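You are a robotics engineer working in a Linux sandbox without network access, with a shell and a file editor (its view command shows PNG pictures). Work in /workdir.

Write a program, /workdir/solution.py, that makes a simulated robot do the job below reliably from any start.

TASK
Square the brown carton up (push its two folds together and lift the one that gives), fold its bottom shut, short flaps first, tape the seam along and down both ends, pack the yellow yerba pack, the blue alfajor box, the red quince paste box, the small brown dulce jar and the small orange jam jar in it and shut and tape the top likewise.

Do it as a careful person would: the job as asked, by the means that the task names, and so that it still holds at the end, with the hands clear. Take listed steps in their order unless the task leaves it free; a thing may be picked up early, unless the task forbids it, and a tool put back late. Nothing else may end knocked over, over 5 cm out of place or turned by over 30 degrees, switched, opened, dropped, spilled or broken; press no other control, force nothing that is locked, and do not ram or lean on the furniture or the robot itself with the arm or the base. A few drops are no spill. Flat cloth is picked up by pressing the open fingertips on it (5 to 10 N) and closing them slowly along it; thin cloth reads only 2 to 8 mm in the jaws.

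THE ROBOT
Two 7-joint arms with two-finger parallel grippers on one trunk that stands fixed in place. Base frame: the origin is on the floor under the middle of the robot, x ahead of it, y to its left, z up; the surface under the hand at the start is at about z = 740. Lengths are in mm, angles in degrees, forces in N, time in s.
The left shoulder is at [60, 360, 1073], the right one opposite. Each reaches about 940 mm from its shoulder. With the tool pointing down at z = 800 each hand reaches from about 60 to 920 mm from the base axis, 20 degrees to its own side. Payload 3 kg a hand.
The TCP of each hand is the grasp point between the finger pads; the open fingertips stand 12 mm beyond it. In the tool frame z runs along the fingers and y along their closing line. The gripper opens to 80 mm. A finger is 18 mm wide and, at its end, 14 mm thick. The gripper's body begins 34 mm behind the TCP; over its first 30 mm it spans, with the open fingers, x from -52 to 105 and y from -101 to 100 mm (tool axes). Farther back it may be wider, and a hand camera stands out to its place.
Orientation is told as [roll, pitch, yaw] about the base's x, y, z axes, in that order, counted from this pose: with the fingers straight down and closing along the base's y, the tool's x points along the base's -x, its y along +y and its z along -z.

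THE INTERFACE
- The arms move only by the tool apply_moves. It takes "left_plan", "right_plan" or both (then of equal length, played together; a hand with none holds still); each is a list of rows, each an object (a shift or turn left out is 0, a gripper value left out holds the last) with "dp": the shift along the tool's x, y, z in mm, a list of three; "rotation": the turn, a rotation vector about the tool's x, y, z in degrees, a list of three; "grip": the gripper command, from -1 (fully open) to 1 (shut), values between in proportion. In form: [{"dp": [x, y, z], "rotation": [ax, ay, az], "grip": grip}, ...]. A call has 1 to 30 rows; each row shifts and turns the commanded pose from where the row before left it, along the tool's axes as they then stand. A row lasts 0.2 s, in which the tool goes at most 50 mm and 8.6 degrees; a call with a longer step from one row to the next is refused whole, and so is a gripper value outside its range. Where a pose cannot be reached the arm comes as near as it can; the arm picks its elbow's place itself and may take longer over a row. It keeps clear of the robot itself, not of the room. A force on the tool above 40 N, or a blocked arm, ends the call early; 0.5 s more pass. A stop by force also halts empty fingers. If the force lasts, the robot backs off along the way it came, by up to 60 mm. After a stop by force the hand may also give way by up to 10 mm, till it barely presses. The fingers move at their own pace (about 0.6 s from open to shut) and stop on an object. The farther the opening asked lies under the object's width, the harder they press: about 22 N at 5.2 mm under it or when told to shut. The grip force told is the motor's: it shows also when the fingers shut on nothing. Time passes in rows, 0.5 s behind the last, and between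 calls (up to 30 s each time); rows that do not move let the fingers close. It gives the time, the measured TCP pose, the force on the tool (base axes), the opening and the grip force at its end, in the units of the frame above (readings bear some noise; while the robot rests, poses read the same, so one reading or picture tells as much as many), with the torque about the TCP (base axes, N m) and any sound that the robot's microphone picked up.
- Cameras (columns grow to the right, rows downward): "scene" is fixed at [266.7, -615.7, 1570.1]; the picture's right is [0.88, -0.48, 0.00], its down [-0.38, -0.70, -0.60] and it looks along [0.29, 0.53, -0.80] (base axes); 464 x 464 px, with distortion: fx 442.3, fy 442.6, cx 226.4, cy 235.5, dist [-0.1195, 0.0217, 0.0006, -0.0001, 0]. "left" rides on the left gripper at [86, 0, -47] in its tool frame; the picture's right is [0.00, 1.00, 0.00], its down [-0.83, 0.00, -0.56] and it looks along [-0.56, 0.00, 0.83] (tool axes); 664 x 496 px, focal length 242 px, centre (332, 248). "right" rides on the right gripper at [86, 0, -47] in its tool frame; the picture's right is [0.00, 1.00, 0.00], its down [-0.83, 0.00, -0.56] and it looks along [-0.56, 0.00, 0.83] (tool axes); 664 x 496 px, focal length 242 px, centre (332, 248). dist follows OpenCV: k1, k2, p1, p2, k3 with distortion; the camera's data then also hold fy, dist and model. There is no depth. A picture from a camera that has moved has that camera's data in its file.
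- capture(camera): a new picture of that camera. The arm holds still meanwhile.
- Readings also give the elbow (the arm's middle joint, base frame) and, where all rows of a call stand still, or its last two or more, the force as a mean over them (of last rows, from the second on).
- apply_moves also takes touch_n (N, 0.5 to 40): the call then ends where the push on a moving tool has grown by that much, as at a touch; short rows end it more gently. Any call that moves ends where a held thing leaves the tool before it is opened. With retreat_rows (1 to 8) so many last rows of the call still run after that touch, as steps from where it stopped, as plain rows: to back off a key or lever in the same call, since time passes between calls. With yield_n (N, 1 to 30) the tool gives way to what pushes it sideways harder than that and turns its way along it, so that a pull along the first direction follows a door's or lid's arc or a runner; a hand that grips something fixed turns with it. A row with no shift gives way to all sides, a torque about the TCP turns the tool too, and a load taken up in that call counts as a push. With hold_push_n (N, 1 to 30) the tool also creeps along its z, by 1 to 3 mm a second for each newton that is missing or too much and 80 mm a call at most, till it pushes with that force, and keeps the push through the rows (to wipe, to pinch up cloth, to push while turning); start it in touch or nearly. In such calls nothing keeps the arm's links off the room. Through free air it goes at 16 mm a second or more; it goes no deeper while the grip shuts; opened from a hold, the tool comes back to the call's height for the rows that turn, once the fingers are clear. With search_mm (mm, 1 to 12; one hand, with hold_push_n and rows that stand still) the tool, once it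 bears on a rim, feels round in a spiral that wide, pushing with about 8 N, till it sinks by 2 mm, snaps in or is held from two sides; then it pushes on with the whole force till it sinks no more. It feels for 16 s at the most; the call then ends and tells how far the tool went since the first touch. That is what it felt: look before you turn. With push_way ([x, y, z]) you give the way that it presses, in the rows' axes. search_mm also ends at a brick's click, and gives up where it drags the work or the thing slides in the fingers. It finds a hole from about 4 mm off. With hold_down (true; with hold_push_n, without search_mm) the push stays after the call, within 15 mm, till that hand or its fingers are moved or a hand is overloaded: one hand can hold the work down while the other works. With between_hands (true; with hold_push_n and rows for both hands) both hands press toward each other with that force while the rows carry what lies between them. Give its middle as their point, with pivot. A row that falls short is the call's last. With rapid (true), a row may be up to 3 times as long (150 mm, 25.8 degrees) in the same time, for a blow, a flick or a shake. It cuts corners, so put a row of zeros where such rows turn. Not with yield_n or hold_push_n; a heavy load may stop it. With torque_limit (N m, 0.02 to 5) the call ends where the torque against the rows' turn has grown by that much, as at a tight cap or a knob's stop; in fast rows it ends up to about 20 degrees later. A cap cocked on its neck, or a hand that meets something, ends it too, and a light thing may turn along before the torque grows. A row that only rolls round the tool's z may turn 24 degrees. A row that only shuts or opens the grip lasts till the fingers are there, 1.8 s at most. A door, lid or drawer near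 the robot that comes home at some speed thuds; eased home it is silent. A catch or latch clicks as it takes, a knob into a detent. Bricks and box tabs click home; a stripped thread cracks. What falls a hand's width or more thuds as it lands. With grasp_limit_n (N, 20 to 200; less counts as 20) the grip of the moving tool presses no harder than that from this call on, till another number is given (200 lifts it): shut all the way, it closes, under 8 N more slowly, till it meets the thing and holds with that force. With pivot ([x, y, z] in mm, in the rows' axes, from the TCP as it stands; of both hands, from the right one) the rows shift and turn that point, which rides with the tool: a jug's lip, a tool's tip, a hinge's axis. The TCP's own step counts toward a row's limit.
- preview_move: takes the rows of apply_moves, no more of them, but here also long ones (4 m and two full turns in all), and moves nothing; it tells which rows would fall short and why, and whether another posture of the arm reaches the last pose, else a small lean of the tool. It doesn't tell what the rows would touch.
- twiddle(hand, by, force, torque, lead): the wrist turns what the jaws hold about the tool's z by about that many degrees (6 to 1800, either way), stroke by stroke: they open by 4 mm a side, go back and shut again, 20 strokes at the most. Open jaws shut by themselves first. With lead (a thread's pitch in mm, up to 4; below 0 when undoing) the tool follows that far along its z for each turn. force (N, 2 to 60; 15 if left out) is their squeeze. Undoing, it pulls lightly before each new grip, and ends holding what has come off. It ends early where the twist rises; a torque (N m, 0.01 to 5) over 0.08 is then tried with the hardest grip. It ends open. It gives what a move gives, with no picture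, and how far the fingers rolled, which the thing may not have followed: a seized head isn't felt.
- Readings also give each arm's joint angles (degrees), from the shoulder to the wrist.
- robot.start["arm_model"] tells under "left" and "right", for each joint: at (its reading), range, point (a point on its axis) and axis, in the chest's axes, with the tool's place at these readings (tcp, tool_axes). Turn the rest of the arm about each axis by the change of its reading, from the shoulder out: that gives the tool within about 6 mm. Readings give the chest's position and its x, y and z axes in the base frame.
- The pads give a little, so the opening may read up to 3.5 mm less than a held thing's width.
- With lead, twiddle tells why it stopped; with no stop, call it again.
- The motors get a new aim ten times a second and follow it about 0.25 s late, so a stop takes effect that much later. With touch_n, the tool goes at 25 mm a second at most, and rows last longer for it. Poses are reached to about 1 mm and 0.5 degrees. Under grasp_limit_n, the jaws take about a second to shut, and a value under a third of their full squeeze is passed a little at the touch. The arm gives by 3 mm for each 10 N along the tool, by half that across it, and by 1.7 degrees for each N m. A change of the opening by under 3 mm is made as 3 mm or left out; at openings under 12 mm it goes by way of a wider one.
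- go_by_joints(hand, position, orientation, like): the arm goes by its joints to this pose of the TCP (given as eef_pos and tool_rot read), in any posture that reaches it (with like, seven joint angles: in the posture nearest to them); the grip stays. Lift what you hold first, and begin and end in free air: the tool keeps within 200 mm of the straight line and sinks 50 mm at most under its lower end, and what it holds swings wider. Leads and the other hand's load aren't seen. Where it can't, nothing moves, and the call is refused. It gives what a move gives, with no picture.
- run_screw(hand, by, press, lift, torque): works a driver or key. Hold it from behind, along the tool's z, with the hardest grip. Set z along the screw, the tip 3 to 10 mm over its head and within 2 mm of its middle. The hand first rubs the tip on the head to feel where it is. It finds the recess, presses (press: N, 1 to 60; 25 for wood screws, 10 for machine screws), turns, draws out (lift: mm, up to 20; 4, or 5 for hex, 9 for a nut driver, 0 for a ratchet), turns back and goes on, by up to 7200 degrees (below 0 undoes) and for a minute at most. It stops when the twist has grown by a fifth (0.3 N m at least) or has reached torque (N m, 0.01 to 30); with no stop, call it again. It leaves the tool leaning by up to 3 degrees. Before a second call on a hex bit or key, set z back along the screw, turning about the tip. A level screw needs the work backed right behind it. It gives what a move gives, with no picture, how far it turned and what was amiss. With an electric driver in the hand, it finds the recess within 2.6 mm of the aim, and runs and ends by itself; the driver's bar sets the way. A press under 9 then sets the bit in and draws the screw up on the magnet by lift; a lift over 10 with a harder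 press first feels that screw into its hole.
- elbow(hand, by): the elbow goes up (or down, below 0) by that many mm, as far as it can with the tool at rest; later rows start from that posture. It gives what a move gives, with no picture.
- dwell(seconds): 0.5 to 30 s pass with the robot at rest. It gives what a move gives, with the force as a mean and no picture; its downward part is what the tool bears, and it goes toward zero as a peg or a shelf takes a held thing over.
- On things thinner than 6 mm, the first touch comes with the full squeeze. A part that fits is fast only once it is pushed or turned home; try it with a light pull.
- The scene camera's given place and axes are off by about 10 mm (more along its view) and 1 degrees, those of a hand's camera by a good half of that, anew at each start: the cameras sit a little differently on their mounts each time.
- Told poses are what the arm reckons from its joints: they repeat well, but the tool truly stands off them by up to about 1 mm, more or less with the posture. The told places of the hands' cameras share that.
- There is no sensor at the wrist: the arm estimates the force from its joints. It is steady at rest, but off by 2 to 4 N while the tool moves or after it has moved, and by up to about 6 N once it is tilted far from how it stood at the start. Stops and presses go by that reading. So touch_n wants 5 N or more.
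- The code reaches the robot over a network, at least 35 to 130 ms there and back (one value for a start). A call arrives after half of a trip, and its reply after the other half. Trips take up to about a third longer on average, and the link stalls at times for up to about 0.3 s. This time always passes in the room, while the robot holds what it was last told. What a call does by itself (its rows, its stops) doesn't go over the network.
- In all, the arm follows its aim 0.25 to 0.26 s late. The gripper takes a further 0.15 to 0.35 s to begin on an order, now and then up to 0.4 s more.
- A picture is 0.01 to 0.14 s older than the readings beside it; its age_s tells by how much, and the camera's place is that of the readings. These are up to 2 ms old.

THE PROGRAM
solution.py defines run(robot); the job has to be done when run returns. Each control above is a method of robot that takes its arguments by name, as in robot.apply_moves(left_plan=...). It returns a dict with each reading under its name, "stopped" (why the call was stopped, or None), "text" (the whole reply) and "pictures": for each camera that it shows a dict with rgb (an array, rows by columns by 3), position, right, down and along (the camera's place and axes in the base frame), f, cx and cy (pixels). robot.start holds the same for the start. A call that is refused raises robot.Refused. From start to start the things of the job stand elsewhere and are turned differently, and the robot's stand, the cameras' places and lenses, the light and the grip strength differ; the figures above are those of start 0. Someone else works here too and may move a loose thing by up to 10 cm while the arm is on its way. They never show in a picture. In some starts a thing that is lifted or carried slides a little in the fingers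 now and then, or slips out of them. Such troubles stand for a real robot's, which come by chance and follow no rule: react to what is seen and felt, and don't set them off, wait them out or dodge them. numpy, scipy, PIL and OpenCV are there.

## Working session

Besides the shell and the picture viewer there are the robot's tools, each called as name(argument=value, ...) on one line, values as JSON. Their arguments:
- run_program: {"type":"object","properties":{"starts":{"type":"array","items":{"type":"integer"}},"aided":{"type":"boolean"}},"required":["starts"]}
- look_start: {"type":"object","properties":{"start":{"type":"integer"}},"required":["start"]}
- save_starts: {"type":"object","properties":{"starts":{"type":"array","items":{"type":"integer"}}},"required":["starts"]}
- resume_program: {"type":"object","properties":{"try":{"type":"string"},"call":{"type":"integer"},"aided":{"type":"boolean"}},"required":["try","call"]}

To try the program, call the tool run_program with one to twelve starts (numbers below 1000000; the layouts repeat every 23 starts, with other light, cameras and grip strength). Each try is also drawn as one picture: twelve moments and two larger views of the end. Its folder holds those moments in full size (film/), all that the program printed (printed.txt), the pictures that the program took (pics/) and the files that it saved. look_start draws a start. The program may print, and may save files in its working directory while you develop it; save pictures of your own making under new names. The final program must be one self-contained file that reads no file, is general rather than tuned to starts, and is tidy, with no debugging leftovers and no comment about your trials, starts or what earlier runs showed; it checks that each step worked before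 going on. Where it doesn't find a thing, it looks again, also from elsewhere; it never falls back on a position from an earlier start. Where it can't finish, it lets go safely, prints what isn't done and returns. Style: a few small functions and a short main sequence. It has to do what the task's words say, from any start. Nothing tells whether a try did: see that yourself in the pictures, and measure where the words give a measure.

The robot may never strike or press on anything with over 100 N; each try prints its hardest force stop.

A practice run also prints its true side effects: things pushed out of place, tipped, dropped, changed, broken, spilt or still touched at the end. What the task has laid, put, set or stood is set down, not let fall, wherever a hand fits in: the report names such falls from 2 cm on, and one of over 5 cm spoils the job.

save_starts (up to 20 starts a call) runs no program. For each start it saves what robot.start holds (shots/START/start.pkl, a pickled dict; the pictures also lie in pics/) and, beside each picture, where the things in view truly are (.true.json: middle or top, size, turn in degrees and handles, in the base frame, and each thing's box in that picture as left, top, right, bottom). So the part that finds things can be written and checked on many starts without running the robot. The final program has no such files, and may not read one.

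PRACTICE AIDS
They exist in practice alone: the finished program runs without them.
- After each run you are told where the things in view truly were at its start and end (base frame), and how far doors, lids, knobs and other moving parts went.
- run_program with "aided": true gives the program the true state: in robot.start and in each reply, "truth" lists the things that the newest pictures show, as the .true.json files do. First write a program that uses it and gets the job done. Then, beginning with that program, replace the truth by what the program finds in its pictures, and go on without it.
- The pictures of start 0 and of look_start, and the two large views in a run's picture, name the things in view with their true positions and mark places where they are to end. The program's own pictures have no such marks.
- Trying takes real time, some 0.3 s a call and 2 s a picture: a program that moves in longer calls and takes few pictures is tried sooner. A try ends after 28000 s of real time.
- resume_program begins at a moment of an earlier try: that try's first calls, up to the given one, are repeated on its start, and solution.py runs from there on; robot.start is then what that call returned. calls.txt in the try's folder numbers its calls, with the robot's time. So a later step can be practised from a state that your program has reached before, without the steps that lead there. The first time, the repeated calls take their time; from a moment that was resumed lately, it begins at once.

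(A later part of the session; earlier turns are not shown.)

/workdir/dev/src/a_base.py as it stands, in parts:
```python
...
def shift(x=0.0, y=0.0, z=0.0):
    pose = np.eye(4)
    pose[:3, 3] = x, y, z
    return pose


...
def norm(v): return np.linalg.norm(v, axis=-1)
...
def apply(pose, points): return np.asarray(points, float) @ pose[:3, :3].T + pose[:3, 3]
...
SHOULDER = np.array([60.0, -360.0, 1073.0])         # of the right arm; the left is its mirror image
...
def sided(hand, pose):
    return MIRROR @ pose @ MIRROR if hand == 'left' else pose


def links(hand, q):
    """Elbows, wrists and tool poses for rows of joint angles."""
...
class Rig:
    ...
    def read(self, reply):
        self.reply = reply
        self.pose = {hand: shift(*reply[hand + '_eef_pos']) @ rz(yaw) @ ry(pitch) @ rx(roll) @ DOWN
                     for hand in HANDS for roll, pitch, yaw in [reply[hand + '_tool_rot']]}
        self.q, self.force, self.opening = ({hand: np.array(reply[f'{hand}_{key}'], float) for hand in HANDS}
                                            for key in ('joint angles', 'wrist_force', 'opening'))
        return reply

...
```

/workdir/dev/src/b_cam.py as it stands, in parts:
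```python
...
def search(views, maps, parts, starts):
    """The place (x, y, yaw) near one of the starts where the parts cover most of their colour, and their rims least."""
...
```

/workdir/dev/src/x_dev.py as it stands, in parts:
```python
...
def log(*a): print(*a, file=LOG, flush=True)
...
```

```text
truly, at the start (base frame, mm): brown carton middle [521.0, -183.0, 742.0], turned -124.0 degrees; yellow yerba pack middle [627.0, 173.0, 775.0], turned 76.0 degrees; brown carton inside top [484.0, -158.0, 823.0], turned -124.0 degrees; blue alfajor box middle [538.0, 196.0, 771.0], turned 76.0 degrees; red quince paste box middle [758.0, 140.0, 767.0], turned 76.0 degrees; small brown dulce jar middle [687.0, 104.0, 779.0], turned 76.0 degrees; small orange jam jar middle [712.0, 205.0, 779.0], turned 76.0 degrees; green parts tray middle [640.0, 170.0, 746.0], turned 76.0 degrees; brown carton left top flap middle [616.0, -198.0, 748.0], turned to 0.0 degrees (shut 90.0, open 0.0); brown carton front top flap middle [597.0, -233.0, 742.0], turned to 0.0 degrees (shut 90.0, open 0.0); brown carton left wall middle [543.0, -149.0, 748.0], turned to 2.0 degrees (shut 90.0, open 0.0); brown carton back top flap middle [508.0, -366.0, 751.0], turned to 0.0 degrees (shut 90.0, open 0.0); brown carton back wall middle [432.0, -316.0, 751.0], turned to 178.0 degrees (shut 90.0, open 0.0); carton leaflet middle [813.0, -251.0, 873.0], turned -93.0 degrees; brown carton left bottom flap middle [471.0, -101.0, 748.0], turned to 0.0 degrees (shut 90.0, open 0.0); brown carton front bottom flap middle [445.0, -132.0, 742.0], turned to 0.0 degrees (shut 90.0, open 0.0)
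truly, at the end (base frame, mm): brown carton middle [489.0, -62.0, 792.0], turned 37.0 degrees; brown carton left top flap middle [474.0, -174.0, 839.0], turned to 90.0 degrees (shut 90.0, open 0.0); brown carton right top flap middle [605.0, -78.0, 839.0], turned to 90.0 degrees (shut 90.0, open 0.0); brown carton back top flap middle [566.0, -158.0, 843.0], turned to 90.1 degrees (shut 90.0, open 0.0); brown carton left wall middle [442.0, -199.0, 792.0], turned to 88.6 degrees (shut 90.0, open 0.0); brown carton right wall middle [637.0, -53.0, 792.0], turned to 88.6 degrees (shut 90.0, open 0.0); brown carton front top flap middle [513.0, -94.0, 843.0], turned to 90.3 degrees (shut 90.0, open 0.0); green parts tray middle [640.0, 170.0, 746.0], turned 76.0 degrees; brown carton back wall middle [590.0, -190.0, 792.0], turned to 91.4 degrees (shut 90.0, open 0.0); red tape gun middle [505.0, -533.0, 769.0], turned -28.0 degrees; carton leaflet middle [813.0, -251.0, 873.0], turned -93.0 degrees
truly, parts that move: brown carton left top flap turns from 90 (shut) to 0 (open) degrees: 0 at the start, 0 to 97.2 on the way, 90 at the end; brown carton front top flap turns from 90 (shut) to 0 (open) degrees: 0 at the start, -65.8 to 90.3 on the way, 90.3 at the end; brown carton left wall turns from 90 (shut) to 0 (open) degrees: 2 at the start, 2 to 134.1 on the way, 88.6 at the end; brown carton back top flap turns from 90 (shut) to 0 (open) degrees: 0 at the start, -65.7 to 90.1 on the way, 90.1 at the end; brown carton back wall turns from 90 (shut) to 0 (open) degrees: 178 at the start, 45.9 to 178 on the way, 91.4 at the end; brown carton left bottom flap turns from 90 (shut) to 0 (open) degrees: 0 at the start, 0 to 163.7 on the way, 89.7 at the end; brown carton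 front bottom flap turns from 90 (shut) to 0 (open) degrees: 0 at the start, 0 to 90.3 on the way, 90 at the end; brown carton right top flap turns from 90 (shut) to 0 (open) degrees: -0 at the start, -0.6 to 90 on the way, 90 at the end
Trying to tape the top: stopped in row 6 (right hand): the held thing left the tool; the commanded pose is now the measured one.
all done 768 1441

start 1: the program ran to its end; ended at 1070 s after 741 calls; force stops 0; side effects: none; picture: runs/074_start1/film.png
truly, at the start (base frame, mm): brown carton middle [747.0, -172.0, 742.0], turned -112.0 degrees; yellow yerba pack middle [738.0, 192.0, 775.0], turned 65.0 degrees; brown carton inside top [706.0, -156.0, 823.0], turned -112.0 degrees; blue alfajor box middle [654.0, 231.0, 771.0], turned 65.0 degrees; red quince paste box middle [860.0, 136.0, 767.0], turned 65.0 degrees; small brown dulce jar middle [784.0, 114.0, 779.0], turned 65.0 degrees; small orange jam jar middle [828.0, 208.0, 779.0], turned 65.0 degrees; brown carton back bottom flap middle [603.0, -287.0, 751.0], turned to 0.0 degrees (shut 90.0, open 0.0); brown carton back wall middle [688.0, -321.0, 751.0], turned to 178.0 degrees (shut 90.0, open 0.0); brown carton front bottom flap middle [663.0, -138.0, 742.0], turned to 0.0 degrees (shut 90.0, open 0.0); brown carton left bottom flap middle [681.0, -103.0, 748.0], turned to 0.0 degrees (shut 90.0, open 0.0); brown carton back top flap middle [773.0, -355.0, 751.0], turned to 0.0 degrees (shut 90.0, open 0.0); brown carton left wall middle [762.0, -135.0, 748.0], turned to 2.0 degrees (shut 90.0, open 0.0); green parts tray middle [749.0, 187.0, 746.0], turned 65.0 degrees; brown carton front top flap middle [832.0, -206.0, 742.0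], turned to 0.0 degrees (shut 90.0, open 0.0); brown carton left top flap middle [843.0, -168.0, 748.0], turned to 0.0 degrees (shut 90.0, open 0.0)
truly, at the end (base frame, mm): brown carton middle [561.0, -96.0, 792.0], turned 22.0 degrees; brown carton right top flap middle [667.0, -142.0, 839.0], turned to 89.8 degrees (shut 90.0, open 0.0); brown carton left top flap middle [517.0, -203.0, 839.0], turned to 89.8 degrees (shut 90.0, open 0.0); brown carton front top flap middle [576.0, -134.0, 843.0], turned to 90.1 degrees (shut 90.0, open 0.0); brown carton back top flap middle [608.0, -210.0, 843.0], turned to 90.1 degrees (shut 90.0, open 0.0); brown carton right wall middle [705.0, -126.0, 792.0], turned to 89.8 degrees (shut 90.0, open 0.0); brown carton left wall middle [479.0, -218.0, 792.0], turned to 89.8 degrees (shut 90.0, open 0.0); brown carton back wall middle [623.0, -248.0, 792.0], turned to 90.2 degrees (shut 90.0, open 0.0); green parts tray middle [750.0, 187.0, 746.0], turned 65.0 degrees; red tape gun middle [683.0, -602.0, 769.0], turned 24.0 degrees
truly, parts that move: brown carton back bottom flap turns from 90 (shut) to 0 (open) degrees: 0 at the start, 0 to 90.2 on the way, 90 at the end; brown carton back wall turns from 90 (shut) to 0 (open) degrees: 178 at the start, 45.7 to 178 on the way, 90.2 at the end; brown carton front bottom flap turns from 90 (shut) to 0 (open) degrees: 0 at the start, -0.2 to 90.3 on the way, 90 at the end; brown carton left bottom flap turns from 90 (shut) to 0 (open) degrees: 0 at the start, 0 to 163.3 on the way, 89.7 at the end; brown carton back top flap turns from 90 (shut) to 0 (open) degrees: 0 at the start, -65.3 to 90.1 on the way, 90.1 at the end; brown carton left wall turns from 90 (shut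) to 0 (open) degrees: 2 at the start, 2 to 134.3 on the way, 89.8 at the end; brown carton front top flap turns from 90 (shut) to 0 (open) degrees: 0 at the start, -63.8 to 90.1 on the way, 90.1 at the end; brown carton left top flap turns from 90 (shut) to 0 (open) degrees: 0 at the start, -0.5 to 97.5 on the way, 89.8 at the end
Trying to tape the top: stopped in row 6 (right hand): the held thing left the tool; the commanded pose is now the measured one.
all done 741 1335

start 3: the program ran to its end; ended at 1060 s after 773 calls; force stops 0; side effects: none; picture: runs/074_start3/film.png
truly, at the start (base frame, mm): brown carton middle [610.0, -235.0, 742.0], turned -90.0 degrees; yellow yerba pack middle [567.0, 80.0, 775.0], turned 158.0 degrees; brown carton inside top [565.0, -235.0, 823.0], turned -90.0 degrees; blue alfajor box middle [533.0, -5.0, 771.0], turned 158.0 degrees; red quince paste box middle [618.0, 205.0, 767.0], turned 158.0 degrees; small brown dulce jar middle [643.0, 130.0, 779.0], turned 158.0 degrees; small orange jam jar middle [547.0, 169.0, 779.0], turned 158.0 degrees; brown carton front bottom flap middle [519.0, -235.0, 742.0], turned to 0.0 degrees (shut 90.0, open 0.0); brown carton left bottom flap middle [523.0, -195.0, 748.0], turned to 0.0 degrees (shut 90.0, open 0.0); green parts tray middle [572.0, 92.0, 746.0], turned 158.0 degrees; brown carton back bottom flap middle [519.0, -395.0, 751.0], turned to 0.0 degrees (shut 90.0, open 0.0); brown carton left wall middle [610.0, -195.0, 748.0], turned to 2.0 degrees (shut 90.0, open 0.0); brown carton back wall middle [610.0, -395.0, 751.0], turned to 178.0 degrees (shut 90.0, open 0.0); brown carton left top flap middle [697.0, -195.0, 748.0], turned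 to 0.0 degrees (shut 90.0, open 0.0); brown carton front top flap middle [701.0, -235.0, 742.0], turned to 0.0 degrees (shut 90.0, open 0.0); brown carton back top flap middle [701.0, -395.0, 751.0], turned to 0.0 degrees (shut 90.0, open 0.0)
truly, at the end (base frame, mm): brown carton middle [517.0, -164.0, 792.0], turned 28.0 degrees; yellow yerba pack middle [471.0, -272.0, 777.0], turned -61.0 degrees; brown carton inside top [555.0, -237.0, 748.0], turned 28.0 degrees; blue alfajor box middle [634.0, -193.0, 773.0], turned 113.0 degrees; red quince paste box middle [509.0, -252.0, 770.0], turned -61.0 degrees; small brown dulce jar middle [579.0, -248.0, 777.0], turned -64.0 degrees; small orange jam jar middle [554.0, -200.0, 777.0], turned -84.0 degrees; brown carton front top flap middle [508.0, -146.0, 878.0], turned to -29.9 degrees (shut 90.0, open 0.0); brown carton left top flap middle [479.0, -276.0, 860.0], turned to 59.7 degrees (shut 90.0, open 0.0); brown carton right top flap middle [644.0, -190.0, 872.0], turned to 35.0 degrees (shut 90.0, open 0.0); brown carton back top flap middle [605.0, -326.0, 878.0], turned to -31.2 degrees (shut 90.0, open 0.0); brown carton left wall middle [448.0, -293.0, 792.0], turned to 89.0 degrees (shut 90.0, open 0.0); brown carton right wall middle [664.0, -179.0, 792.0], turned to 89.0 degrees (shut 90.0, open 0.0); brown carton back wall middle [595.0, -308.0, 792.0], turned to 91.0 degrees (shut 90.0, open 0.0); brown carton left bottom flap middle [484.0, -273.0, 745.0], turned to 89.7 degrees (shut 90.0, open 0.0); brown carton front bottom flap middle [536.0, -200.0, 742.0], turned to 90.0 degrees (shut 90.0, open 0.0)
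truly, parts that move: brown carton front bottom flap turns from 90 (shut) to 0 (open) degrees: 0 at the start, 0 to 90.3 on the way, 90 at the end; brown carton left bottom flap turns from 90 (shut) to 0 (open) degrees: 0 at the start, 0 to 162.9 on the way, 89.7 at the end; brown carton back bottom flap turns from 90 (shut) to 0 (open) degrees: 0 at the start, 0 to 90.1 on the way, 90 at the end; brown carton left wall turns from 90 (shut) to 0 (open) degrees: 2 at the start, 2 to 134 on the way, 89 at the end; brown carton back wall turns from 90 (shut) to 0 (open) degrees: 178 at the start, 46 to 178 on the way, 91 at the end; brown carton left top flap turns from 90 (shut) to 0 (open) degrees: 0 at the start, -1.2 to 100.8 on the way, 59.7 at the end; brown carton front top flap turns from 90 (shut) to 0 (open) degrees: 0 at the start, -63.7 to 1.8 on the way, -29.9 at the end; brown carton back top flap turns from 90 (shut) to 0 (open) degrees: 0 at the start, -66.3 to 1 on the way, -31.2 at the end
Trying to open the top: an arm fell short of its aim.
Letting go: an arm fell short of its aim.
Trying to shut the top: an arm fell short of its aim.
Trying to shut the top: an arm fell short of its aim.
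Trying to shut the top: an arm fell short of its aim.
Trying to shut the top: an arm fell short of its aim.
failed at shut the top 770 Trouble('gave up')

start 4: the program ran to its end; ended at 964 s after 646 calls; force stops 0; side effects: none; picture: runs/074_start4/film.png
truly, at the start (base frame, mm): brown carton middle [619.0, -287.0, 742.0], turned -66.0 degrees; yellow yerba pack middle [812.0, 95.0, 775.0], turned 155.0 degrees; brown carton inside top [578.0, -305.0, 823.0], turned -66.0 degrees; blue alfajor box middle [773.0, 12.0, 771.0], turned 155.0 degrees; red quince paste box middle [869.0, 218.0, 767.0], turned 155.0 degrees; small brown dulce jar middle [891.0, 141.0, 779.0], turned 155.0 degrees; small orange jam jar middle [796.0, 185.0, 779.0], turned 155.0 degrees; brown carton left wall middle [603.0, -251.0, 748.0], turned to 2.0 degrees (shut 90.0, open 0.0); brown carton left bottom flap middle [523.0, -286.0, 748.0], turned to 0.0 degrees (shut 90.0, open 0.0); dessert plate middle [540.0, 828.0, 875.0], turned 0.0 degrees; brown carton front bottom flap middle [535.0, -324.0, 742.0], turned to 0.0 degrees (shut 90.0, open 0.0); alfajor middle [570.0, 828.0, 889.0], turned 0.0 degrees; brown carton left top flap middle [683.0, -216.0, 748.0], turned to 0.0 degrees (shut 90.0, open 0.0); brown carton front top flap middle [703.0, -251.0, 742.0], turned to 0.0 degrees (shut 90.0, open 0.0); brown carton back wall middle [683.0, -434.0, 751.0], turned to 178.0 degrees (shut 90.0, open 0.0); brown carton back bottom flap middle [599.0, -470.0, 751.0], turned to 0.0 degrees (shut 90.0, open 0.0)
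truly, at the end (base frame, mm): brown carton middle [560.0, -102.0, 792.0], turned 23.0 degrees; brown carton left top flap middle [517.0, -208.0, 839.0], turned to 89.7 degrees (shut 90.0, open 0.0); brown carton right top flap middle [667.0, -146.0, 839.0], turned to 89.7 degrees (shut 90.0, open 0.0); brown carton front top flap middle [575.0, -139.0, 843.0], turned to 90.0 degrees (shut 90.0, open 0.0); brown carton back top flap middle [608.0, -215.0, 843.0], turned to 90.0 degrees (shut 90.0, open 0.0); brown carton left wall middle [479.0, -224.0, 792.0], turned to 89.7 degrees (shut 90.0, open 0.0); brown carton right wall middle [704.0, -130.0, 792.0], turned to 89.7 degrees (shut 90.0, open 0.0); brown carton back wall middle [624.0, -252.0, 792.0], turned to 90.3 degrees (shut 90.0, open 0.0); green parts tray middle [818.0, 107.0, 746.0], turned 155.0 degrees; red tape gun middle [733.0, -638.0, 769.0], turned 24.0 degrees
truly, parts that move: brown carton left wall turns from 90 (shut) to 0 (open) degrees: 2 at the start, 2 to 134.3 on the way, 89.7 at the end; brown carton left bottom flap turns from 90 (shut) to 0 (open) degrees: 0 at the start, 0 to 161.5 on the way, 89.7 at the end; brown carton front bottom flap turns from 90 (shut) to 0 (open) degrees: 0 at the start, -0.1 to 90.3 on the way, 90 at the end; brown carton left top flap turns from 90 (shut) to 0 (open) degrees: 0 at the start, -1.5 to 100.6 on the way, 89.7 at the end; brown carton front top flap turns from 90 (shut) to 0 (open) degrees: 0 at the start, -64.4 to 90.1 on the way, 90 at the end; brown carton back wall turns from 90 (shut) to 0 (open) degrees: 178 at the start, 45.7 to 178 on the way, 90.3 at the end; brown carton back bottom flap turns from 90 (shut) to 0 (open) degrees: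 0 at the start, 0 to 90.2 on the way, 90 at the end; brown carton back top flap turns from 90 (shut) to 0 (open) degrees: 0 at the start, -65.7 to 90 on the way, 90 at the end
all done 646 1263

start 18: the program ran to its end; ended at 727 s after 517 calls; force stops 0; side effects: none; picture: runs/074_start18/film.png
truly, at the start (base frame, mm): brown carton middle [564.0, -245.0, 742.0], turned -81.0 degrees; yellow yerba pack middle [733.0, 24.0, 775.0], turned 90.0 degrees; brown carton inside top [519.0, -252.0, 823.0], turned -81.0 degrees; blue alfajor box middle [641.0, 24.0, 771.0], turned 90.0 degrees; red quince paste box middle [868.0, 23.0, 767.0], turned 90.0 degrees; small brown dulce jar middle [808.0, -28.0, 779.0], turned 90.0 degrees; small orange jam jar middle [808.0, 76.0, 779.0], turned 90.0 degrees; green parts tray middle [746.0, 24.0, 746.0], turned 90.0 degrees; brown carton left bottom flap middle [471.0, -219.0, 748.0], turned to 0.0 degrees (shut 90.0, open 0.0); brown carton front bottom flap middle [473.0, -259.0, 742.0], turned to 0.0 degrees (shut 90.0, open 0.0); brown carton left wall middle [557.0, -205.0, 748.0], turned to 2.0 degrees (shut 90.0, open 0.0); brown carton back bottom flap middle [498.0, -417.0, 751.0], turned to 0.0 degrees (shut 90.0, open 0.0); brown carton back wall middle [588.0, -403.0, 751.0], turned to 178.0 degrees (shut 90.0, open 0.0); brown carton left top flap middle [644.0, -192.0, 748.0], turned to 0.0 degrees (shut 90.0, open 0.0); brown carton front top flap middle [654.0, -231.0, 742.0], turned to 0.0 degrees (shut 90.0, open 0.0); brown carton back top flap middle [678.0, -389.0, 751.0], turned to 0.0 degrees (shut 90.0, open 0.0)
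truly, at the end (base frame, mm): brown carton middle [510.0, -159.0, 792.0], turned 28.0 degrees; yellow yerba pack middle [473.0, -264.0, 777.0], turned -56.0 degrees; brown carton inside top [548.0, -232.0, 748.0], turned 28.0 degrees; blue alfajor box middle [626.0, -186.0, 773.0], turned -67.0 degrees; red quince paste box middle [868.0, 23.0, 767.0], turned 90.0 degrees; small brown dulce jar middle [808.0, -28.0, 779.0], turned 90.0 degrees; small orange jam jar middle [808.0, 76.0, 779.0], turned 90.0 degrees; brown carton left top flap middle [442.0, -288.0, 880.0], turned to -0.4 degrees (shut 90.0, open 0.0); brown carton right top flap middle [658.0, -173.0, 880.0], turned to -1.3 degrees (shut 90.0, open 0.0); brown carton back top flap middle [600.0, -321.0, 878.0], turned to -31.1 degrees (shut 90.0, open 0.0); brown carton front top flap middle [500.0, -142.0, 878.0], turned to -30.0 degrees (shut 90.0, open 0.0); brown carton left wall middle [442.0, -288.0, 792.0], turned to 88.5 degrees (shut 90.0, open 0.0); brown carton right wall middle [658.0, -174.0, 792.0], turned to 88.5 degrees (shut 90.0, open 0.0); brown carton back wall middle [590.0, -302.0, 792.0], turned to 91.5 degrees (shut 90.0, open 0.0); green parts tray middle [746.0, 24.0, 746.0], turned 90.0 degrees; brown carton left bottom flap middle [478.0, -268.0, 746.0], turned to 89.9 degrees (shut 90.0, open 0.0)
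truly, parts that move: brown carton left bottom flap turns from 90 (shut) to 0 (open) degrees: 0 at the start, 0 to 163.4 on the way, 89.9 at the end; brown carton front bottom flap turns from 90 (shut) to 0 (open) degrees: 0 at the start, 0 to 90.3 on the way, 90.2 at the end; brown carton left wall turns from 90 (shut) to 0 (open) degrees: 2 at the start, 2 to 134 on the way, 88.5 at the end; brown carton back bottom flap turns from 90 (shut) to 0 (open) degrees: 0 at the start, 0 to 90.2 on the way, 90.1 at the end; brown carton back wall turns from 90 (shut) to 0 (open) degrees: 178 at the start, 46 to 178 on the way, 91.5 at the end; brown carton left top flap turns from 90 (shut) to 0 (open) degrees: 0 at the start, -0.4 to 0 on the way, -0.4 at the end; brown carton front top flap turns from 90 (shut) to 0 (open) degrees: 0 at the start, -63.8 to 1.6 on the way, -30 at the end; brown carton back top flap turns from 90 (shut) to 0 (open) degrees: 0 at the start, -66.2 to 0.9 on the way, -31.1 at the end
Trying to open the top: an arm fell short of its aim.
Letting go: an arm fell short of its aim.
Trying to pack the quince box: a place is out of the left arm's reach.
Trying to pack the quince box: a place is out of the left arm's reach.
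Trying to pack the quince box: a place is out of the left arm's reach.
Trying to pack the quince box: a place is out of the left arm's reach.
failed at pack the quince box 514 Trouble('gave up')

start 19: the program ran to its end; ended at 604 s after 447 calls; force stops 0; side effects: none; picture: runs/074_start19/film.png
truly, at the start (base frame, mm): brown carton middle [651.0, -203.0, 742.0], turned -90.0 degrees; yellow yerba pack middle [669.0, 169.0, 775.0], turned 13.0 degrees; brown carton inside top [606.0, -203.0, 823.0], turned -90.0 degrees; blue alfajor box middle [648.0, 258.0, 771.0], turned 13.0 degrees; red quince paste box middle [700.0, 37.0, 767.0], turned 13.0 degrees; small brown dulce jar middle [636.0, 83.0, 779.0], turned 13.0 degrees; small orange jam jar middle [737.0, 108.0, 779.0], turned 13.0 degrees; green parts tray middle [672.0, 156.0, 746.0], turned 13.0 degrees; brown carton front bottom flap middle [560.0, -204.0, 742.0], turned to 0.0 degrees (shut 90.0, open 0.0); brown carton back bottom flap middle [561.0, -363.0, 751.0], turned to 0.0 degrees (shut 90.0, open 0.0); brown carton left bottom flap middle [563.0, -163.0, 748.0], turned to 0.0 degrees (shut 90.0, open 0.0); brown carton back wall middle [652.0, -363.0, 751.0], turned to 178.0 degrees (shut 90.0, open 0.0); brown carton left wall middle [651.0, -163.0, 748.0], turned to 2.0 degrees (shut 90.0, open 0.0); brown carton front top flap middle [742.0, -202.0, 742.0], turned to 0.0 degrees (shut 90.0, open 0.0); brown carton left top flap middle [738.0, -162.0, 748.0], turned to 0.0 degrees (shut 90.0, open 0.0); brown carton back top flap middle [744.0, -362.0, 751.0], turned to 0.0 degrees (shut 90.0, open 0.0)
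truly, at the end (base frame, mm): brown carton middle [534.0, -104.0, 792.0], turned 26.0 degrees; yellow yerba pack middle [669.0, 169.0, 775.0], turned 13.0 degrees; brown carton inside top [571.0, -177.0, 748.0], turned 26.0 degrees; blue alfajor box middle [648.0, 258.0, 771.0], turned 13.0 degrees; red quince paste box middle [700.0, 37.0, 767.0], turned 13.0 degrees; small brown dulce jar middle [636.0, 83.0, 779.0], turned 13.0 degrees; small orange jam jar middle [737.0, 108.0, 779.0], turned 13.0 degrees; brown carton front top flap middle [534.0, -104.0, 884.0], turned to 0.2 degrees (shut 90.0, open 0.0); brown carton back top flap middle [609.0, -248.0, 884.0], turned to 1.0 degrees (shut 90.0, open 0.0); brown carton left top flap middle [463.0, -230.0, 880.0], turned to 0.0 degrees (shut 90.0, open 0.0); brown carton right top flap middle [681.0, -122.0, 880.0], turned to -0.0 degrees (shut 90.0, open 0.0); brown carton back wall middle [609.0, -249.0, 792.0], turned to 91.1 degrees (shut 90.0, open 0.0); brown carton left wall middle [463.0, -230.0, 792.0], turned to 88.9 degrees (shut 90.0, open 0.0); brown carton right wall middle [681.0, -122.0, 792.0], turned to 88.9 degrees (shut 90.0, open 0.0); brown carton front bottom flap middle [552.0, -140.0, 742.0], turned to 90.2 degrees (shut 90.0, open 0.0); brown carton back bottom flap middle [591.0, -213.0, 742.0], turned to 90.2 degrees (shut 90.0, open 0.0)
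truly, parts that move: brown carton front bottom flap turns from 90 (shut) to 0 (open) degrees: 0 at the start, -0.1 to 90.3 on the way, 90.2 at the end; brown carton back bottom flap turns from 90 (shut) to 0 (open) degrees: 0 at the start, 0 to 90.2 on the way, 90.2 at the end; brown carton left bottom flap turns from 90 (shut) to 0 (open) degrees: 0 at the start, 0 to 163.1 on the way, 90 at the end; brown carton back wall turns from 90 (shut) to 0 (open) degrees: 178 at the start, 45.8 to 178 on the way, 91.1 at the end; brown carton left wall turns from 90 (shut) to 0 (open) degrees: 2 at the start, 2 to 134.2 on the way, 88.9 at the end; brown carton front top flap turns from 90 (shut) to 0 (open) degrees: 0 at the start, 0 to 1.8 on the way, 0.2 at the end; brown carton left top flap turns from 90 (shut) to 0 (open) degrees: 0 at the start, 0 to 0 on the way, 0 at the end; brown carton back top flap turns from 90 (shut) to 0 (open) degrees: 0 at the start, -0.1 to 1.1 on the way, 1 at the end
Trying to open the top: an arm fell short of its aim.
Trying to open the top: an arm fell short of its aim.
Trying to open the top: an arm fell short of its aim.
Trying to open the top: an arm fell short of its aim.
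failed at open the top 444 Trouble('gave up')

start 20: the program ran to its end; ended at 633 s after 450 calls; force stops 0; side effects: none; picture: runs/074_start20/film.png
truly, at the start (base frame, mm): brown carton middle [617.0, -158.0, 742.0], turned -88.0 degrees; yellow yerba pack middle [669.0, 172.0, 775.0], turned 56.0 degrees; brown carton inside top [572.0, -160.0, 823.0], turned -88.0 degrees; blue alfajor box middle [592.0, 224.0, 771.0], turned 56.0 degrees; red quince paste box middle [780.0, 97.0, 767.0], turned 56.0 degrees; small brown dulce jar middle [702.0, 87.0, 779.0], turned 56.0 degrees; small orange jam jar middle [760.0, 173.0, 779.0], turned 56.0 degrees; brown carton front bottom flap middle [525.0, -162.0, 742.0], turned to 0.0 degrees (shut 90.0, open 0.0); brown carton left bottom flap middle [527.0, -122.0, 748.0], turned to 0.0 degrees (shut 90.0, open 0.0); brown carton back bottom flap middle [532.0, -322.0, 751.0], turned to 0.0 degrees (shut 90.0, open 0.0); brown carton left wall middle [615.0, -118.0, 748.0], turned to 2.0 degrees (shut 90.0, open 0.0); brown carton back wall middle [623.0, -318.0, 751.0], turned to 178.0 degrees (shut 90.0, open 0.0); brown carton left top flap middle [702.0, -114.0, 748.0], turned to 0.0 degrees (shut 90.0, open 0.0); brown carton front top flap middle [708.0, -154.0, 742.0], turned to 0.0 degrees (shut 90.0, open 0.0); brown carton back top flap middle [715.0, -314.0, 751.0], turned to 0.0 degrees (shut 90.0, open 0.0); green parts tray middle [679.0, 165.0, 746.0], turned 56.0 degrees
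truly, at the end (base frame, mm): brown carton middle [521.0, -78.0, 792.0], turned 29.0 degrees; yellow yerba pack middle [669.0, 172.0, 775.0], turned 56.0 degrees; blue alfajor box middle [592.0, 224.0, 771.0], turned 56.0 degrees; red quince paste box middle [780.0, 97.0, 767.0], turned 56.0 degrees; small brown dulce jar middle [702.0, 87.0, 779.0], turned 56.0 degrees; small orange jam jar middle [760.0, 173.0, 779.0], turned 56.0 degrees; brown carton front top flap middle [521.0, -79.0, 884.0], turned to 0.2 degrees (shut 90.0, open 0.0); brown carton back top flap middle [600.0, -221.0, 884.0], turned to 0.9 degrees (shut 90.0, open 0.0); brown carton right top flap middle [668.0, -92.0, 880.0], turned to -0.0 degrees (shut 90.0, open 0.0); brown carton left top flap middle [454.0, -208.0, 880.0], turned to 0.0 degrees (shut 90.0, open 0.0); brown carton back wall middle [601.0, -221.0, 792.0], turned to 90.8 degrees (shut 90.0, open 0.0); brown carton left wall middle [454.0, -208.0, 792.0], turned to 89.2 degrees (shut 90.0, open 0.0); brown carton right wall middle [668.0, -92.0, 792.0], turned to 89.2 degrees (shut 90.0, open 0.0); brown carton front bottom flap middle [540.0, -114.0, 742.0], turned to 90.2 degrees (shut 90.0, open 0.0); brown carton back bottom flap middle [581.0, -186.0, 742.0], turned to 90.2 degrees (shut 90.0, open 0.0); brown carton left bottom flap middle [489.0, -188.0, 746.0], turned to 90.0 degrees (shut 90.0, open 0.0)
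truly, parts that move: brown carton front bottom flap turns from 90 (shut) to 0 (open) degrees: 0 at the start, -0.1 to 90.3 on the way, 90.2 at the end; brown carton left bottom flap turns from 90 (shut) to 0 (open) degrees: 0 at the start, 0 to 163.8 on the way, 90 at the end; brown carton back bottom flap turns from 90 (shut) to 0 (open) degrees: 0 at the start, 0 to 90.2 on the way, 90.2 at the end; brown carton left wall turns from 90 (shut) to 0 (open) degrees: 2 at the start, 2 to 134.2 on the way, 89.2 at the end; brown carton back wall turns from 90 (shut) to 0 (open) degrees: 178 at the start, 45.8 to 178 on the way, 90.8 at the end; brown carton left top flap turns from 90 (shut) to 0 (open) degrees: 0 at the start, 0 to 0 on the way, 0 at the end; brown carton front top flap turns from 90 (shut) to 0 (open) degrees: 0 at the start, 0 to 1.6 on the way, 0.2 at the end; brown carton back top flap turns from 90 (shut) to 0 (open) degrees: 0 at the start, -0.1 to 1 on the way, 0.9 at the end
Trying to open the top: an arm fell short of its aim.
Trying to open the top: an arm fell short of its aim.
Trying to open the top: an arm fell short of its aim.
Trying to open the top: an arm fell short of its aim.
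failed at open the top 447 Trouble('gave up')
```

```bash
cd /workdir/runs; for s in 15 19 20 3 18 9 17; do echo "== $s"; grep -E "^(SITE|TROUBLE)" 074_start$s/log.txt | cut -c1-520 | head -9; done
```

```text
== 15
SITE [ 613. -221.  -22.]
SITE [ 613. -221.  -22.]
SITE [ 614. -218.  -21.]
SITE [ 563. -208.   79.]
SITE [ 552. -207.   25.]
SITE [ 565. -148.   27.]
TROUBLE ['left hand out of reach, approached as far as the arm can: row 6 (row 6: the arm would meet the other arm; short by 7.0 mm and 0.0 degrees)'] [ 31.  21.  13. 109.  -3.  43. -19.] [  12.   10.    3.  123.   10.   50. -108.] [[142.0, 39.0], [142.0, 39.0]]
TROUBLE ['left hand out of reach, approached as far as the arm can: row 6 (row 6: the arm would meet the other arm; short by 6.0 mm and 0.0 degrees)'] [ 32.  21.  12. 108.  -2.  43. -18.] [  10.   10.    5.  123.    9.   50. -108.] [[142.0, 38.0], [142.0, 38.0]]
TROUBLE ['left hand out of reach, approached as far as the arm can: row 6 (row 6: the arm would meet the other arm; short by 8.0 mm and 0.0 degrees)'] [ 30.  21.  14. 109.  -4.  43. -18.] [  11.   10.    4.  123.    9.   49. -108.] [[142.0, 40.0], [142.0, 40.0]]
== 19
SITE [ 526. -192.   -2.]
SITE [ 531. -192.   -2.]
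SITE [ 555. -217.   73.]
SITE [ 560. -162.   24.]
SITE [ 572. -178.   26.]
TROUBLE ['left hand out of reach, approached as far as the arm can: row 6 (row 6: the arm would meet the other arm; short by 8.0 mm and 0.0 degrees)'] [ 41.  25.   4. 103.   1.  45. -20.] [   0.   10.   11.  123.    8.   50. -110.] [[142.0, 41.0], [142.0, 41.0]]
TROUBLE ['left hand out of reach, approached as far as the arm can: row 6 (row 6: the arm would meet the other arm; short by 6.0 mm and 0.0 degrees)'] [ 40.  25.   4. 102.   1.  46. -20.] [  -0.   10.   12.  123.    7.   50. -109.] [[142.0, 38.0], [142.0, 38.0]]
TROUBLE ['left hand out of reach, approached as far as the arm can: row 6 (row 6: the arm would meet the other arm; short by 8.0 mm and 0.0 degrees)'] [ 38.  25.   7. 102.  -0.  46. -20.] [   1.   10.   11.  123.    8.   50. -109.] [[142.0, 40.0], [142.0, 40.0]]
TROUBLE ['left hand out of reach, approached as far as the arm can: row 6 (row 6: the arm would meet the other arm; short by 7.0 mm and 0.0 degrees)'] [ 38.  25.   7. 102.  -0.  45. -20.] [   0.   10.   12.  123.    7.   50. -109.] [[142.0, 39.0], [142.0, 39.0]]
== 20
SITE [ 525. -127.   -1.]
SITE [ 528. -130.   -1.]
SITE [ 550. -183.   99.]
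SITE [ 556. -125.   27.]
SITE [ 560. -151.   29.]
TROUBLE ['left hand out of reach, approached as far as the arm can: row 6 (row 6: the arm would meet the other arm; short by 7.0 mm and 0.0 degrees)'] [ 45.  20.  -2. 109.   4.  43. -21.] [   7.    9.    7.  124.    9.   50. -109.] [[142.0, 38.0], [142.0, 38.0]]
TROUBLE ['left hand out of reach, approached as far as the arm can: row 6 (row 6: the arm would meet the other arm; short by 7.0 mm and 0.0 degrees)'] [ 46.  20.  -2. 109.   5.  43. -22.] [   8.    9.    7.  124.    9.   50. -109.] [[142.0, 39.0], [142.0, 39.0]]
TROUBLE ['left hand out of reach, approached as far as the arm can: row 6 (row 6: the arm would meet the other arm; short by 7.0 mm and 0.0 degrees)'] [ 46.  21.  -2. 109.   5.  43. -22.] [   7.    9.    7.  124.    8.   49. -109.] [[142.0, 38.0], [142.0, 38.0]]
TROUBLE ['left hand out of reach, approached as far as the arm can: row 6 (row 6: the arm would meet the other arm; short by 7.0 mm and 0.0 degrees)'] [ 47.  20.  -3. 109.   5.  43. -22.] [   8.    9.    7.  124.    9.   49. -110.] [[142.0, 40.0], [142.0, 40.0]]
== 3
SITE [ 630. -238.  -19.]
SITE [ 492. -296.  -28.]
SITE [ 560. -297.  -25.]
SITE [ 551. -256.   85.]
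SITE [ 542. -236.   27.]
SITE [ 559. -229.   27.]
TROUBLE ['left hand out of reach, approached as far as the arm can: row 6 (row 6: the arm would meet the other arm; short by 13.0 mm and 0.0 degrees)'] [ 50.  28.  -3.  96.   4.  48. -18.] [ -26.    8.   33.  127.    4.   49. -113.] [[142.0, 45.0], [137.0, 45.0]]
TROUBLE ['left hand out of reach, approached as far as the arm can: row 3 (row 3: the arm would meet the other arm; short by 9.0 mm and 0.0 degrees)'] [ 41.  25.   8.  94.  -2.  53. -14.] [ -27.    6.   33.  125.    5.   52. -114.] [[142.0, 58.0], [139.0, 58.0]]
TROUBLE ['left hand out of reach, approached as far as the arm can: row 26 (row 26: the arm would meet the other arm; short by 6.0 mm and 0.0 degrees)'] [  8.  76.  76.  70. -71.  88.  13.] [-110.  -10.  128.  158.   65.   10. -161.] [[142.0, 16.0], [63.0, 16.0]]
== 18
SITE [ 538. -265.    9.]
SITE [ 554. -262.    6.]
SITE [ 500. -254.   99.]
SITE [ 557. -210.   24.]
SITE [ 558. -229.   27.]
TROUBLE ['left hand out of reach, approached as far as the arm can: row 6 (row 6: the arm would meet the other arm; short by 11.0 mm and 0.0 degrees)'] [ 52.  29.  -5.  96.   6.  48. -19.] [ -27.    8.   34.  127.    4.   49. -112.] [[142.0, 42.0], [137.0, 42.0]]
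TROUBLE ['left hand out of reach, approached as far as the arm can: row 3 (row 3: the arm would meet the other arm; short by 11.0 mm and 0.0 degrees)'] [ 52.  25.  -4.  94.   5.  53. -18.] [ -28.    6.   34.  126.    5.   52. -113.] [[142.0, 56.0], [139.0, 56.0]]
== 9
SITE [ 449. -136.   12.]
TROUBLE ['stops so far: 1, the hardest at 40 N', 'stopped in row 3 (right hand): the force on the tool passed its limit at 40 N (the readings are from after the stop); the commanded pose is now the measured one'] [ 24.   6.  14. 114.  15.  56. -80.] [-96. -36. 128. 148.  75.  28. -45.] [[142.0, 143.0], [94.0, 143.0]]
SITE [ 449. -136.   12.]
SITE [ 449. -140.   12.]
SITE [ 453. -235.   95.]
SITE [ 408. -172.   49.]
TROUBLE ['left hand out of reach, approached as far as the arm can: row 5 (row 5: the arm would meet the other arm; short by 31.0 mm and 0.0 degrees)', 'stops so far: 1, the hardest at 40 N'] [ 21.  15.  43. 108. -12.  62. 116.] [-115.  -31.   81.  154.   75.   46. -110.] [[136.0, 81.0], [76.0, 81.0]]
TROUBLE ['left hand out of reach, approached as far as the arm can: row 1 (row 1: the arm would meet the other arm; short by 7.0 mm and 0.0 degrees)', 'stops so far: 1, the hardest at 40 N'] [ 21.  15.  43. 108. -11.  62. 116.] [-115.  -31.   80.  154.   75.   46. -110.] [[136.0, 81.0], [76.0, 81.0]]
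SITE [ 457. -127.   49.]
== 17
SITE [ 450. -172.  -19.]
SITE [ 450. -172.  -19.]
SITE [ 447. -171.  -15.]
SITE [ 453. -235.   95.]
SITE [ 408. -172.   49.]
TROUBLE ['left hand out of reach, approached as far as the arm can: row 5 (row 5: the arm would meet the other arm; short by 4.0 mm and 0.0 degrees)'] [ 12.  16.  53. 109. -14.  62. 119.] [-91. -36.  72. 166.  85.  34. -78.] [[139.0, 64.0], [28.0, 64.0]]
TROUBLE ['left hand out of reach, approached as far as the arm can: row 1 (row 1: the arm would meet the other arm; short by 7.0 mm and 0.0 degrees)'] [ 12.  16.  53. 109. -14.  62. 118.] [-91. -36.  72. 166.  85.  34. -78.] [[140.0, 64.0], [28.0, 64.0]]
TROUBLE ['left hand out of reach, approached as far as the arm can: row 1 (row 1: the arm would meet the other arm; short by 18.0 mm and 0.0 degrees)', 'stops so far: 1'] [  1.  10.  61. 114. -10.  62. 115.] [-118.  -37.   80.  158. -100.  -33.  119.] [[142.0, 64.0], [61.0, 69.0]]
TROUBLE ['right hand out of reach, approached as far as the arm can: row 1 (row 1: joint 6, 7 at its end (1 is at the shoulder); short by 12.0 mm and 0.0 degrees)', 'stops so far: 1'] [ -6.  11.  69. 112. -11.  65. 116.] [-118.  -36.   79.  158. -100.  -33.  118.] [[142.0, 61.0], [60.0, 66.0]]
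```

```bash
cd /workdir/dev; cat mock.py; cat > c1.py <<'EOF'
import re,glob,sys
import numpy as np
exec(open('src/a_base.py').read())
def segd(p,q,r,s):
    t=np.linspace(0,1,41); A=p+(q-p)*t[:,None]; B=r+(s-r)*t[:,None]; d=norm(A[:,None]-B[None]); return d.min()
def pts(h,q):
    e,w,t=links(h,np.array([q],float)); t=t[0]; S=sided(h,shift(*SHOULDER))[:3,3]
    return dict(S=S,E=e[0],W=w[0],F=apply(t,[0,0,-207]),H=apply(t,[0,0,-100]),T=t[:3,3],C=apply(t,[86,0,-60]))
if __name__=='__main__':
  for f in sorted(glob.glob('../runs/07*/log.txt')):
    seen=0
    for l in open(f):
        if l.startswith('TROUBLE') and 'meet the other' in l:
            qs=re.findall(r'\[([-\d. ]+)\]',l); ql,qr=[list(map(float,x.split())) for x in qs[:2]]
            L,R=pts('left',ql),pts('right',qr); segs=['SE','EW','WF','FT']
            d={a+'-'+b:segd(L[a[0]],L[a[1]],R[b[0]],R[b[1]]) for a in segs for b in segs}
            pd={a+b:norm(L[a]-R[b]) for a in L for b in R}
            print(f[8:19],re.search(r'short by (\S+)',l)[1],[(k,round(v)) for k,v in sorted(d.items(),key=lambda i:i[1])[:4]],[(k,round(v)) for k,v in sorted(pd.items(),key=lambda i:i[1])[:4]])
EOF
python3 c1.py
```

```text
import sys,json,time,numpy as np
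SRC='/workdir/dev/src/'
for f in ('a_base','b_cam','c_things','d_scene','e_plans','f_steps'): exec(compile(open(SRC+f+'.py').read(),f,'exec'))
np.set_printoptions(suppress=True,precision=1,linewidth=200)
import pickle,warnings; warnings.simplefilter('ignore')
LAY=json.load(open('/workdir/dev/layouts.json'))
class Mock:
    class Refused(Exception): pass
    def __init__(s,start):
        S=pickle.load(open(f'/workdir/shots/{start}/start.pkl','rb')); s.q={h:np.array(S[h+'_joint angles']) for h in HANDS}
        s.p={h:links(h,s.q[h][None])[2][0] for h in HANDS}; s.o={h:80. for h in HANDS}; s.start=s.rep(); s.n=0; s.low=99
    def rep(s,stop=None):
        r={'stopped':stop,'text':'heard rip'}
        for h in HANDS:
            e=Rotation.from_matrix((s.p[h]@DOWN)[:3,:3]).as_euler('xyz',degrees=True)
            r.update({h+'_eef_pos':s.p[h][:3,3],h+'_tool_rot':e,h+'_joint angles':s.q[h],h+'_wrist_force':[0,0,0],h+'_opening':s.o[h]})
        return r
    def apply_moves(s,left_plan=None,right_plan=None,**k):
        s.n+=1
        for h,rows in (('left',left_plan),('right',right_plan)):
            for r in rows or []:
                if 'grip' in r: s.o[h]=40*(1-r['grip']); continue
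                p=s.p[h]@shift(*r['dp'])@spin(r['rotation']); q=postures(h,p)
                if not len(q): return s.rep('unreachable '+h)
                m=np.minimum(np.minimum(q-LOW,HIGH-q).min(1),15); E=links(h,q)[0]; d=np.maximum(np.abs(q-s.q[h])[:,3:].max(1),norm(E-links(h,s.q[h][None])[0])/4)
                j=(d-1.1*m+0.01*np.abs(q-s.q[h])[:,:3].sum(1)-0.1*E[:,2]).argmin()
                if d[j]>95: return s.rep(f'jump {h} {s.q[h]} {q[j]}')
                s.p[h],s.q[h]=p,q[j]
        if hasattr(s,'rig'):
            s.rig.q=s.q; g=min(s.rig.gaps(h,s.q[h][None],[])[1][0] for h in HANDS); s.G[s.step]=min(s.G.get(s.step,99),round(g))
        return s.rep()
    def dwell(s,seconds): return s.rep()
    def go_by_joints(s,hand,position,orientation,like):
        s.n+=1; s.q[hand]=np.array(like); s.p[hand]=links(hand,s.q[hand][None])[2][0]; return s.rep()
def survey(self):
    L=LAY[str(self.start)]; self.edge=L['edge']
    if self.rig: self.rig.robot.rig=self.rig
    for n,t in self.things.items(): t.pose=place(*L[n][:2],TABLE,L[n][2]); t.on_table=True; self.top=TABLE
def find(self,thing,views=None,hands=HANDS):
    if not views: self.watch(thing,hands)
Scene.look=lambda s,h:None; Scene.find=find; require=lambda *a:None; tape_shares=lambda *a:[0,0,0]; seen_inside=lambda *a:1; Scene.spot=lambda s,t,v,a:(t.pose,t.shape,1)
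STEPS[0]=('look',survey)
_cs=Scene.choose_site
def cs(self,places,costs,tasks,spheres,slide=None):
    t=time.time(); s=_cs(self,places,costs,tasks,spheres,slide); plans=[joined(k) for k in tasks]; B=self.blocks(self.carton,table=False)
    g=min([least_gap(swept([s],spheres),B)]+[least_gap(swept([s@p for p in P],HAND_BALLS),B) for pl in plans for P in pl.values()])
    m=[round(min(best_chain(h,[s@p for p in P],self.blocks(self.carton))[0] for h,P in pl.items())) for pl in plans]
    if len(tasks)>2: print(f'  ({s[0,3]:.0f} {s[1,3]:.0f} {heading(s):.0f}) g{g:.0f} m{m[:5]+[min(m[5:]+[99])]} {time.time()-t:.0f}s'.replace(', ',','),end='',flush=True)
    return s
Scene.choose_site=cs
_succ=succeeds
def succeeds(scene,name,*a):
    scene.rig.robot.step=name[:4]+name[-4:]; return _succ(scene,name,*a)
if __name__=='__main__':
  for st in map(int,sys.argv[1:]):
    Scene.start=st; r=Mock(st); r.G={}; t=time.time(); print(st,LAY[str(st)]['edge'],end=''); run(r); print({k:g for k,g in r.G.items() if g<12},f'{time.time()-t:.0f}s')
074_start15 7.0 [('FT-FT', 124), ('FT-WF', 171), ('WF-WF', 173), ('FT-EW', 174)] [('TT', 124), ('HH', 153), ('TH', 166), ('HT', 174)]
074_start15 6.0 [('FT-FT', 120), ('FT-WF', 168), ('FT-EW', 171), ('WF-WF', 172)] [('TT', 120), ('HH', 150), ('TH', 158), ('FW', 174)]
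074_start15 8.0 [('FT-FT', 128), ('FT-WF', 172), ('WF-WF', 174), ('FT-EW', 174)] [('TT', 128), ('HH', 155), ('TH', 168), ('FW', 176)]
074_start15 7.0 [('FT-FT', 121), ('FT-WF', 169), ('FT-EW', 171), ('WF-WF', 171)] [('TT', 121), ('HH', 150), ('TH', 162), ('FW', 173)]
074_start17 4.0 [('WF-EW', 195), ('FT-EW', 195), ('EW-EW', 225), ('WF-SE', 227)] [('CW', 222), ('FE', 230), ('WE', 232), ('CS', 269)]
074_start17 7.0 [('WF-EW', 195), ('FT-EW', 195), ('EW-EW', 225), ('WF-SE', 227)] [('CW', 223), ('FE', 230), ('WE', 232), ('CS', 269)]
074_start17 18.0 [('WF-SE', 186), ('WF-EW', 186), ('FT-SE', 186), ('FT-EW', 186)] [('FE', 186), ('WE', 224), ('CE', 235), ('HE', 247)]
074_start18 11.0 [('FT-FT', 135), ('FT-WF', 176), ('WF-WF', 177), ('FT-EW', 177)] [('TT', 135), ('HH', 161), ('TH', 178), ('FW', 178)]
074_start18 11.0 [('FT-FT', 143), ('FT-WF', 173), ('FT-EW', 173), ('WF-WF', 182)] [('TT', 145), ('TH', 165), ('HH', 172), ('HW', 181)]
074_start19 8.0 [('FT-FT', 136), ('FT-WF', 179), ('WF-WF', 180), ('FT-EW', 180)] [('TT', 136), ('HH', 164), ('HT', 179), ('TH', 181)]
074_start19 6.0 [('FT-FT', 130), ('FT-WF', 175), ('WF-WF', 177), ('FT-EW', 179)] [('TT', 130), ('HH', 156), ('TH', 171), ('HT', 177)]
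074_start19 8.0 [('FT-FT', 125), ('FT-WF', 170), ('WF-WF', 172), ('FT-EW', 173)] [('TT', 125), ('HH', 153), ('TH', 167), ('HT', 174)]
074_start19 7.0 [('FT-FT', 123), ('FT-WF', 170), ('WF-WF', 173), ('FT-EW', 173)] [('TT', 123), ('HH', 152), ('TH', 164), ('FW', 175)]
074_start20 7.0 [('FT-FT', 134), ('FT-WF', 181), ('WF-WF', 184), ('FT-EW', 184)] [('TT', 134), ('HH', 162), ('TH', 172), ('HT', 184)]
074_start20 7.0 [('FT-FT', 120), ('FT-WF', 166), ('FT-EW', 169), ('WF-WF', 169)] [('TT', 120), ('HH', 149), ('TH', 161), ('FW', 171)]
074_start20 7.0 [('FT-FT', 134), ('FT-WF', 175), ('WF-WF', 176), ('FT-EW', 177)] [('TT', 134), ('HH', 160), ('HT', 176), ('FW', 178)]
074_start20 7.0 [('FT-FT', 121), ('FT-WF', 166), ('FT-EW', 168), ('WF-WF', 168)] [('TT', 121), ('HH', 150), ('TH', 162), ('FW', 170)]
074_start3/ 13.0 [('FT-FT', 135), ('FT-WF', 177), ('FT-EW', 178), ('WF-WF', 180)] [('TT', 135), ('HH', 163), ('TH', 171), ('FW', 181)]
074_start3/ 9.0 [('FT-FT', 148), ('FT-WF', 179), ('FT-EW', 179), ('WF-WF', 187)] [('TT', 149), ('TH', 171), ('HH', 176), ('FW', 187)]
074_start3/ 6.0 [('FT-FT', 177), ('FT-WF', 201), ('WF-WF', 207), ('WF-FT', 207)] [('TT', 178), ('HH', 191), ('TH', 193), ('FF', 207)]
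074_start3/ 6.0 [('FT-FT', 170), ('FT-WF', 199), ('WF-WF', 204), ('WF-FT', 204)] [('TT', 171), ('HH', 186), ('TH', 189), ('FF', 204)]
074_start3/ 6.0 [('FT-FT', 169), ('FT-WF', 197), ('WF-WF', 203), ('WF-FT', 203)] [('TT', 170), ('HH', 185), ('TH', 187), ('FF', 203)]
074_start3/ 6.0 [('FT-FT', 170), ('FT-WF', 198), ('WF-WF', 204), ('WF-FT', 204)] [('TT', 171), ('HH', 186), ('TH', 188), ('FF', 204)]
074_start9/ 31.0 [('WF-EW', 199), ('FT-EW', 199), ('WF-SE', 207), ('FT-SE', 207)] [('FE', 207), ('WE', 234), ('CE', 270), ('CS', 272)]
074_start9/ 7.0 [('WF-EW', 202), ('FT-EW', 202), ('WF-SE', 209), ('FT-SE', 209)] [('FE', 209), ('WE', 236), ('CE', 269), ('CS', 270)]
074_start9/ 10.0 [('FT-FT', 130), ('FT-WF', 177), ('WF-WF', 179), ('FT-EW', 179)] [('TT', 130), ('HH', 159), ('TH', 173), ('HT', 177)]
074_start9/ 10.0 [('FT-FT', 133), ('FT-WF', 175), ('FT-EW', 177), ('WF-WF', 177)] [('TT', 133), ('HH', 160), ('TH', 173), ('FW', 178)]
074_start9/ 10.0 [('FT-FT', 134), ('FT-WF', 174), ('FT-EW', 176), ('WF-WF', 176)] [('TT', 134), ('HH', 161), ('FW', 177), ('TH', 177)]
074_start9/ 10.0 [('FT-FT', 134), ('FT-WF', 174), ('FT-EW', 175), ('WF-WF', 175)] [('TT', 134), ('HH', 161), ('TH', 176), ('FW', 176)]
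074_start9/ 13.0 [('FT-FT', 142), ('FT-WF', 176), ('FT-EW', 177), ('WF-WF', 187)] [('TT', 143), ('TH', 163), ('HH', 171), ('HW', 183)]
```

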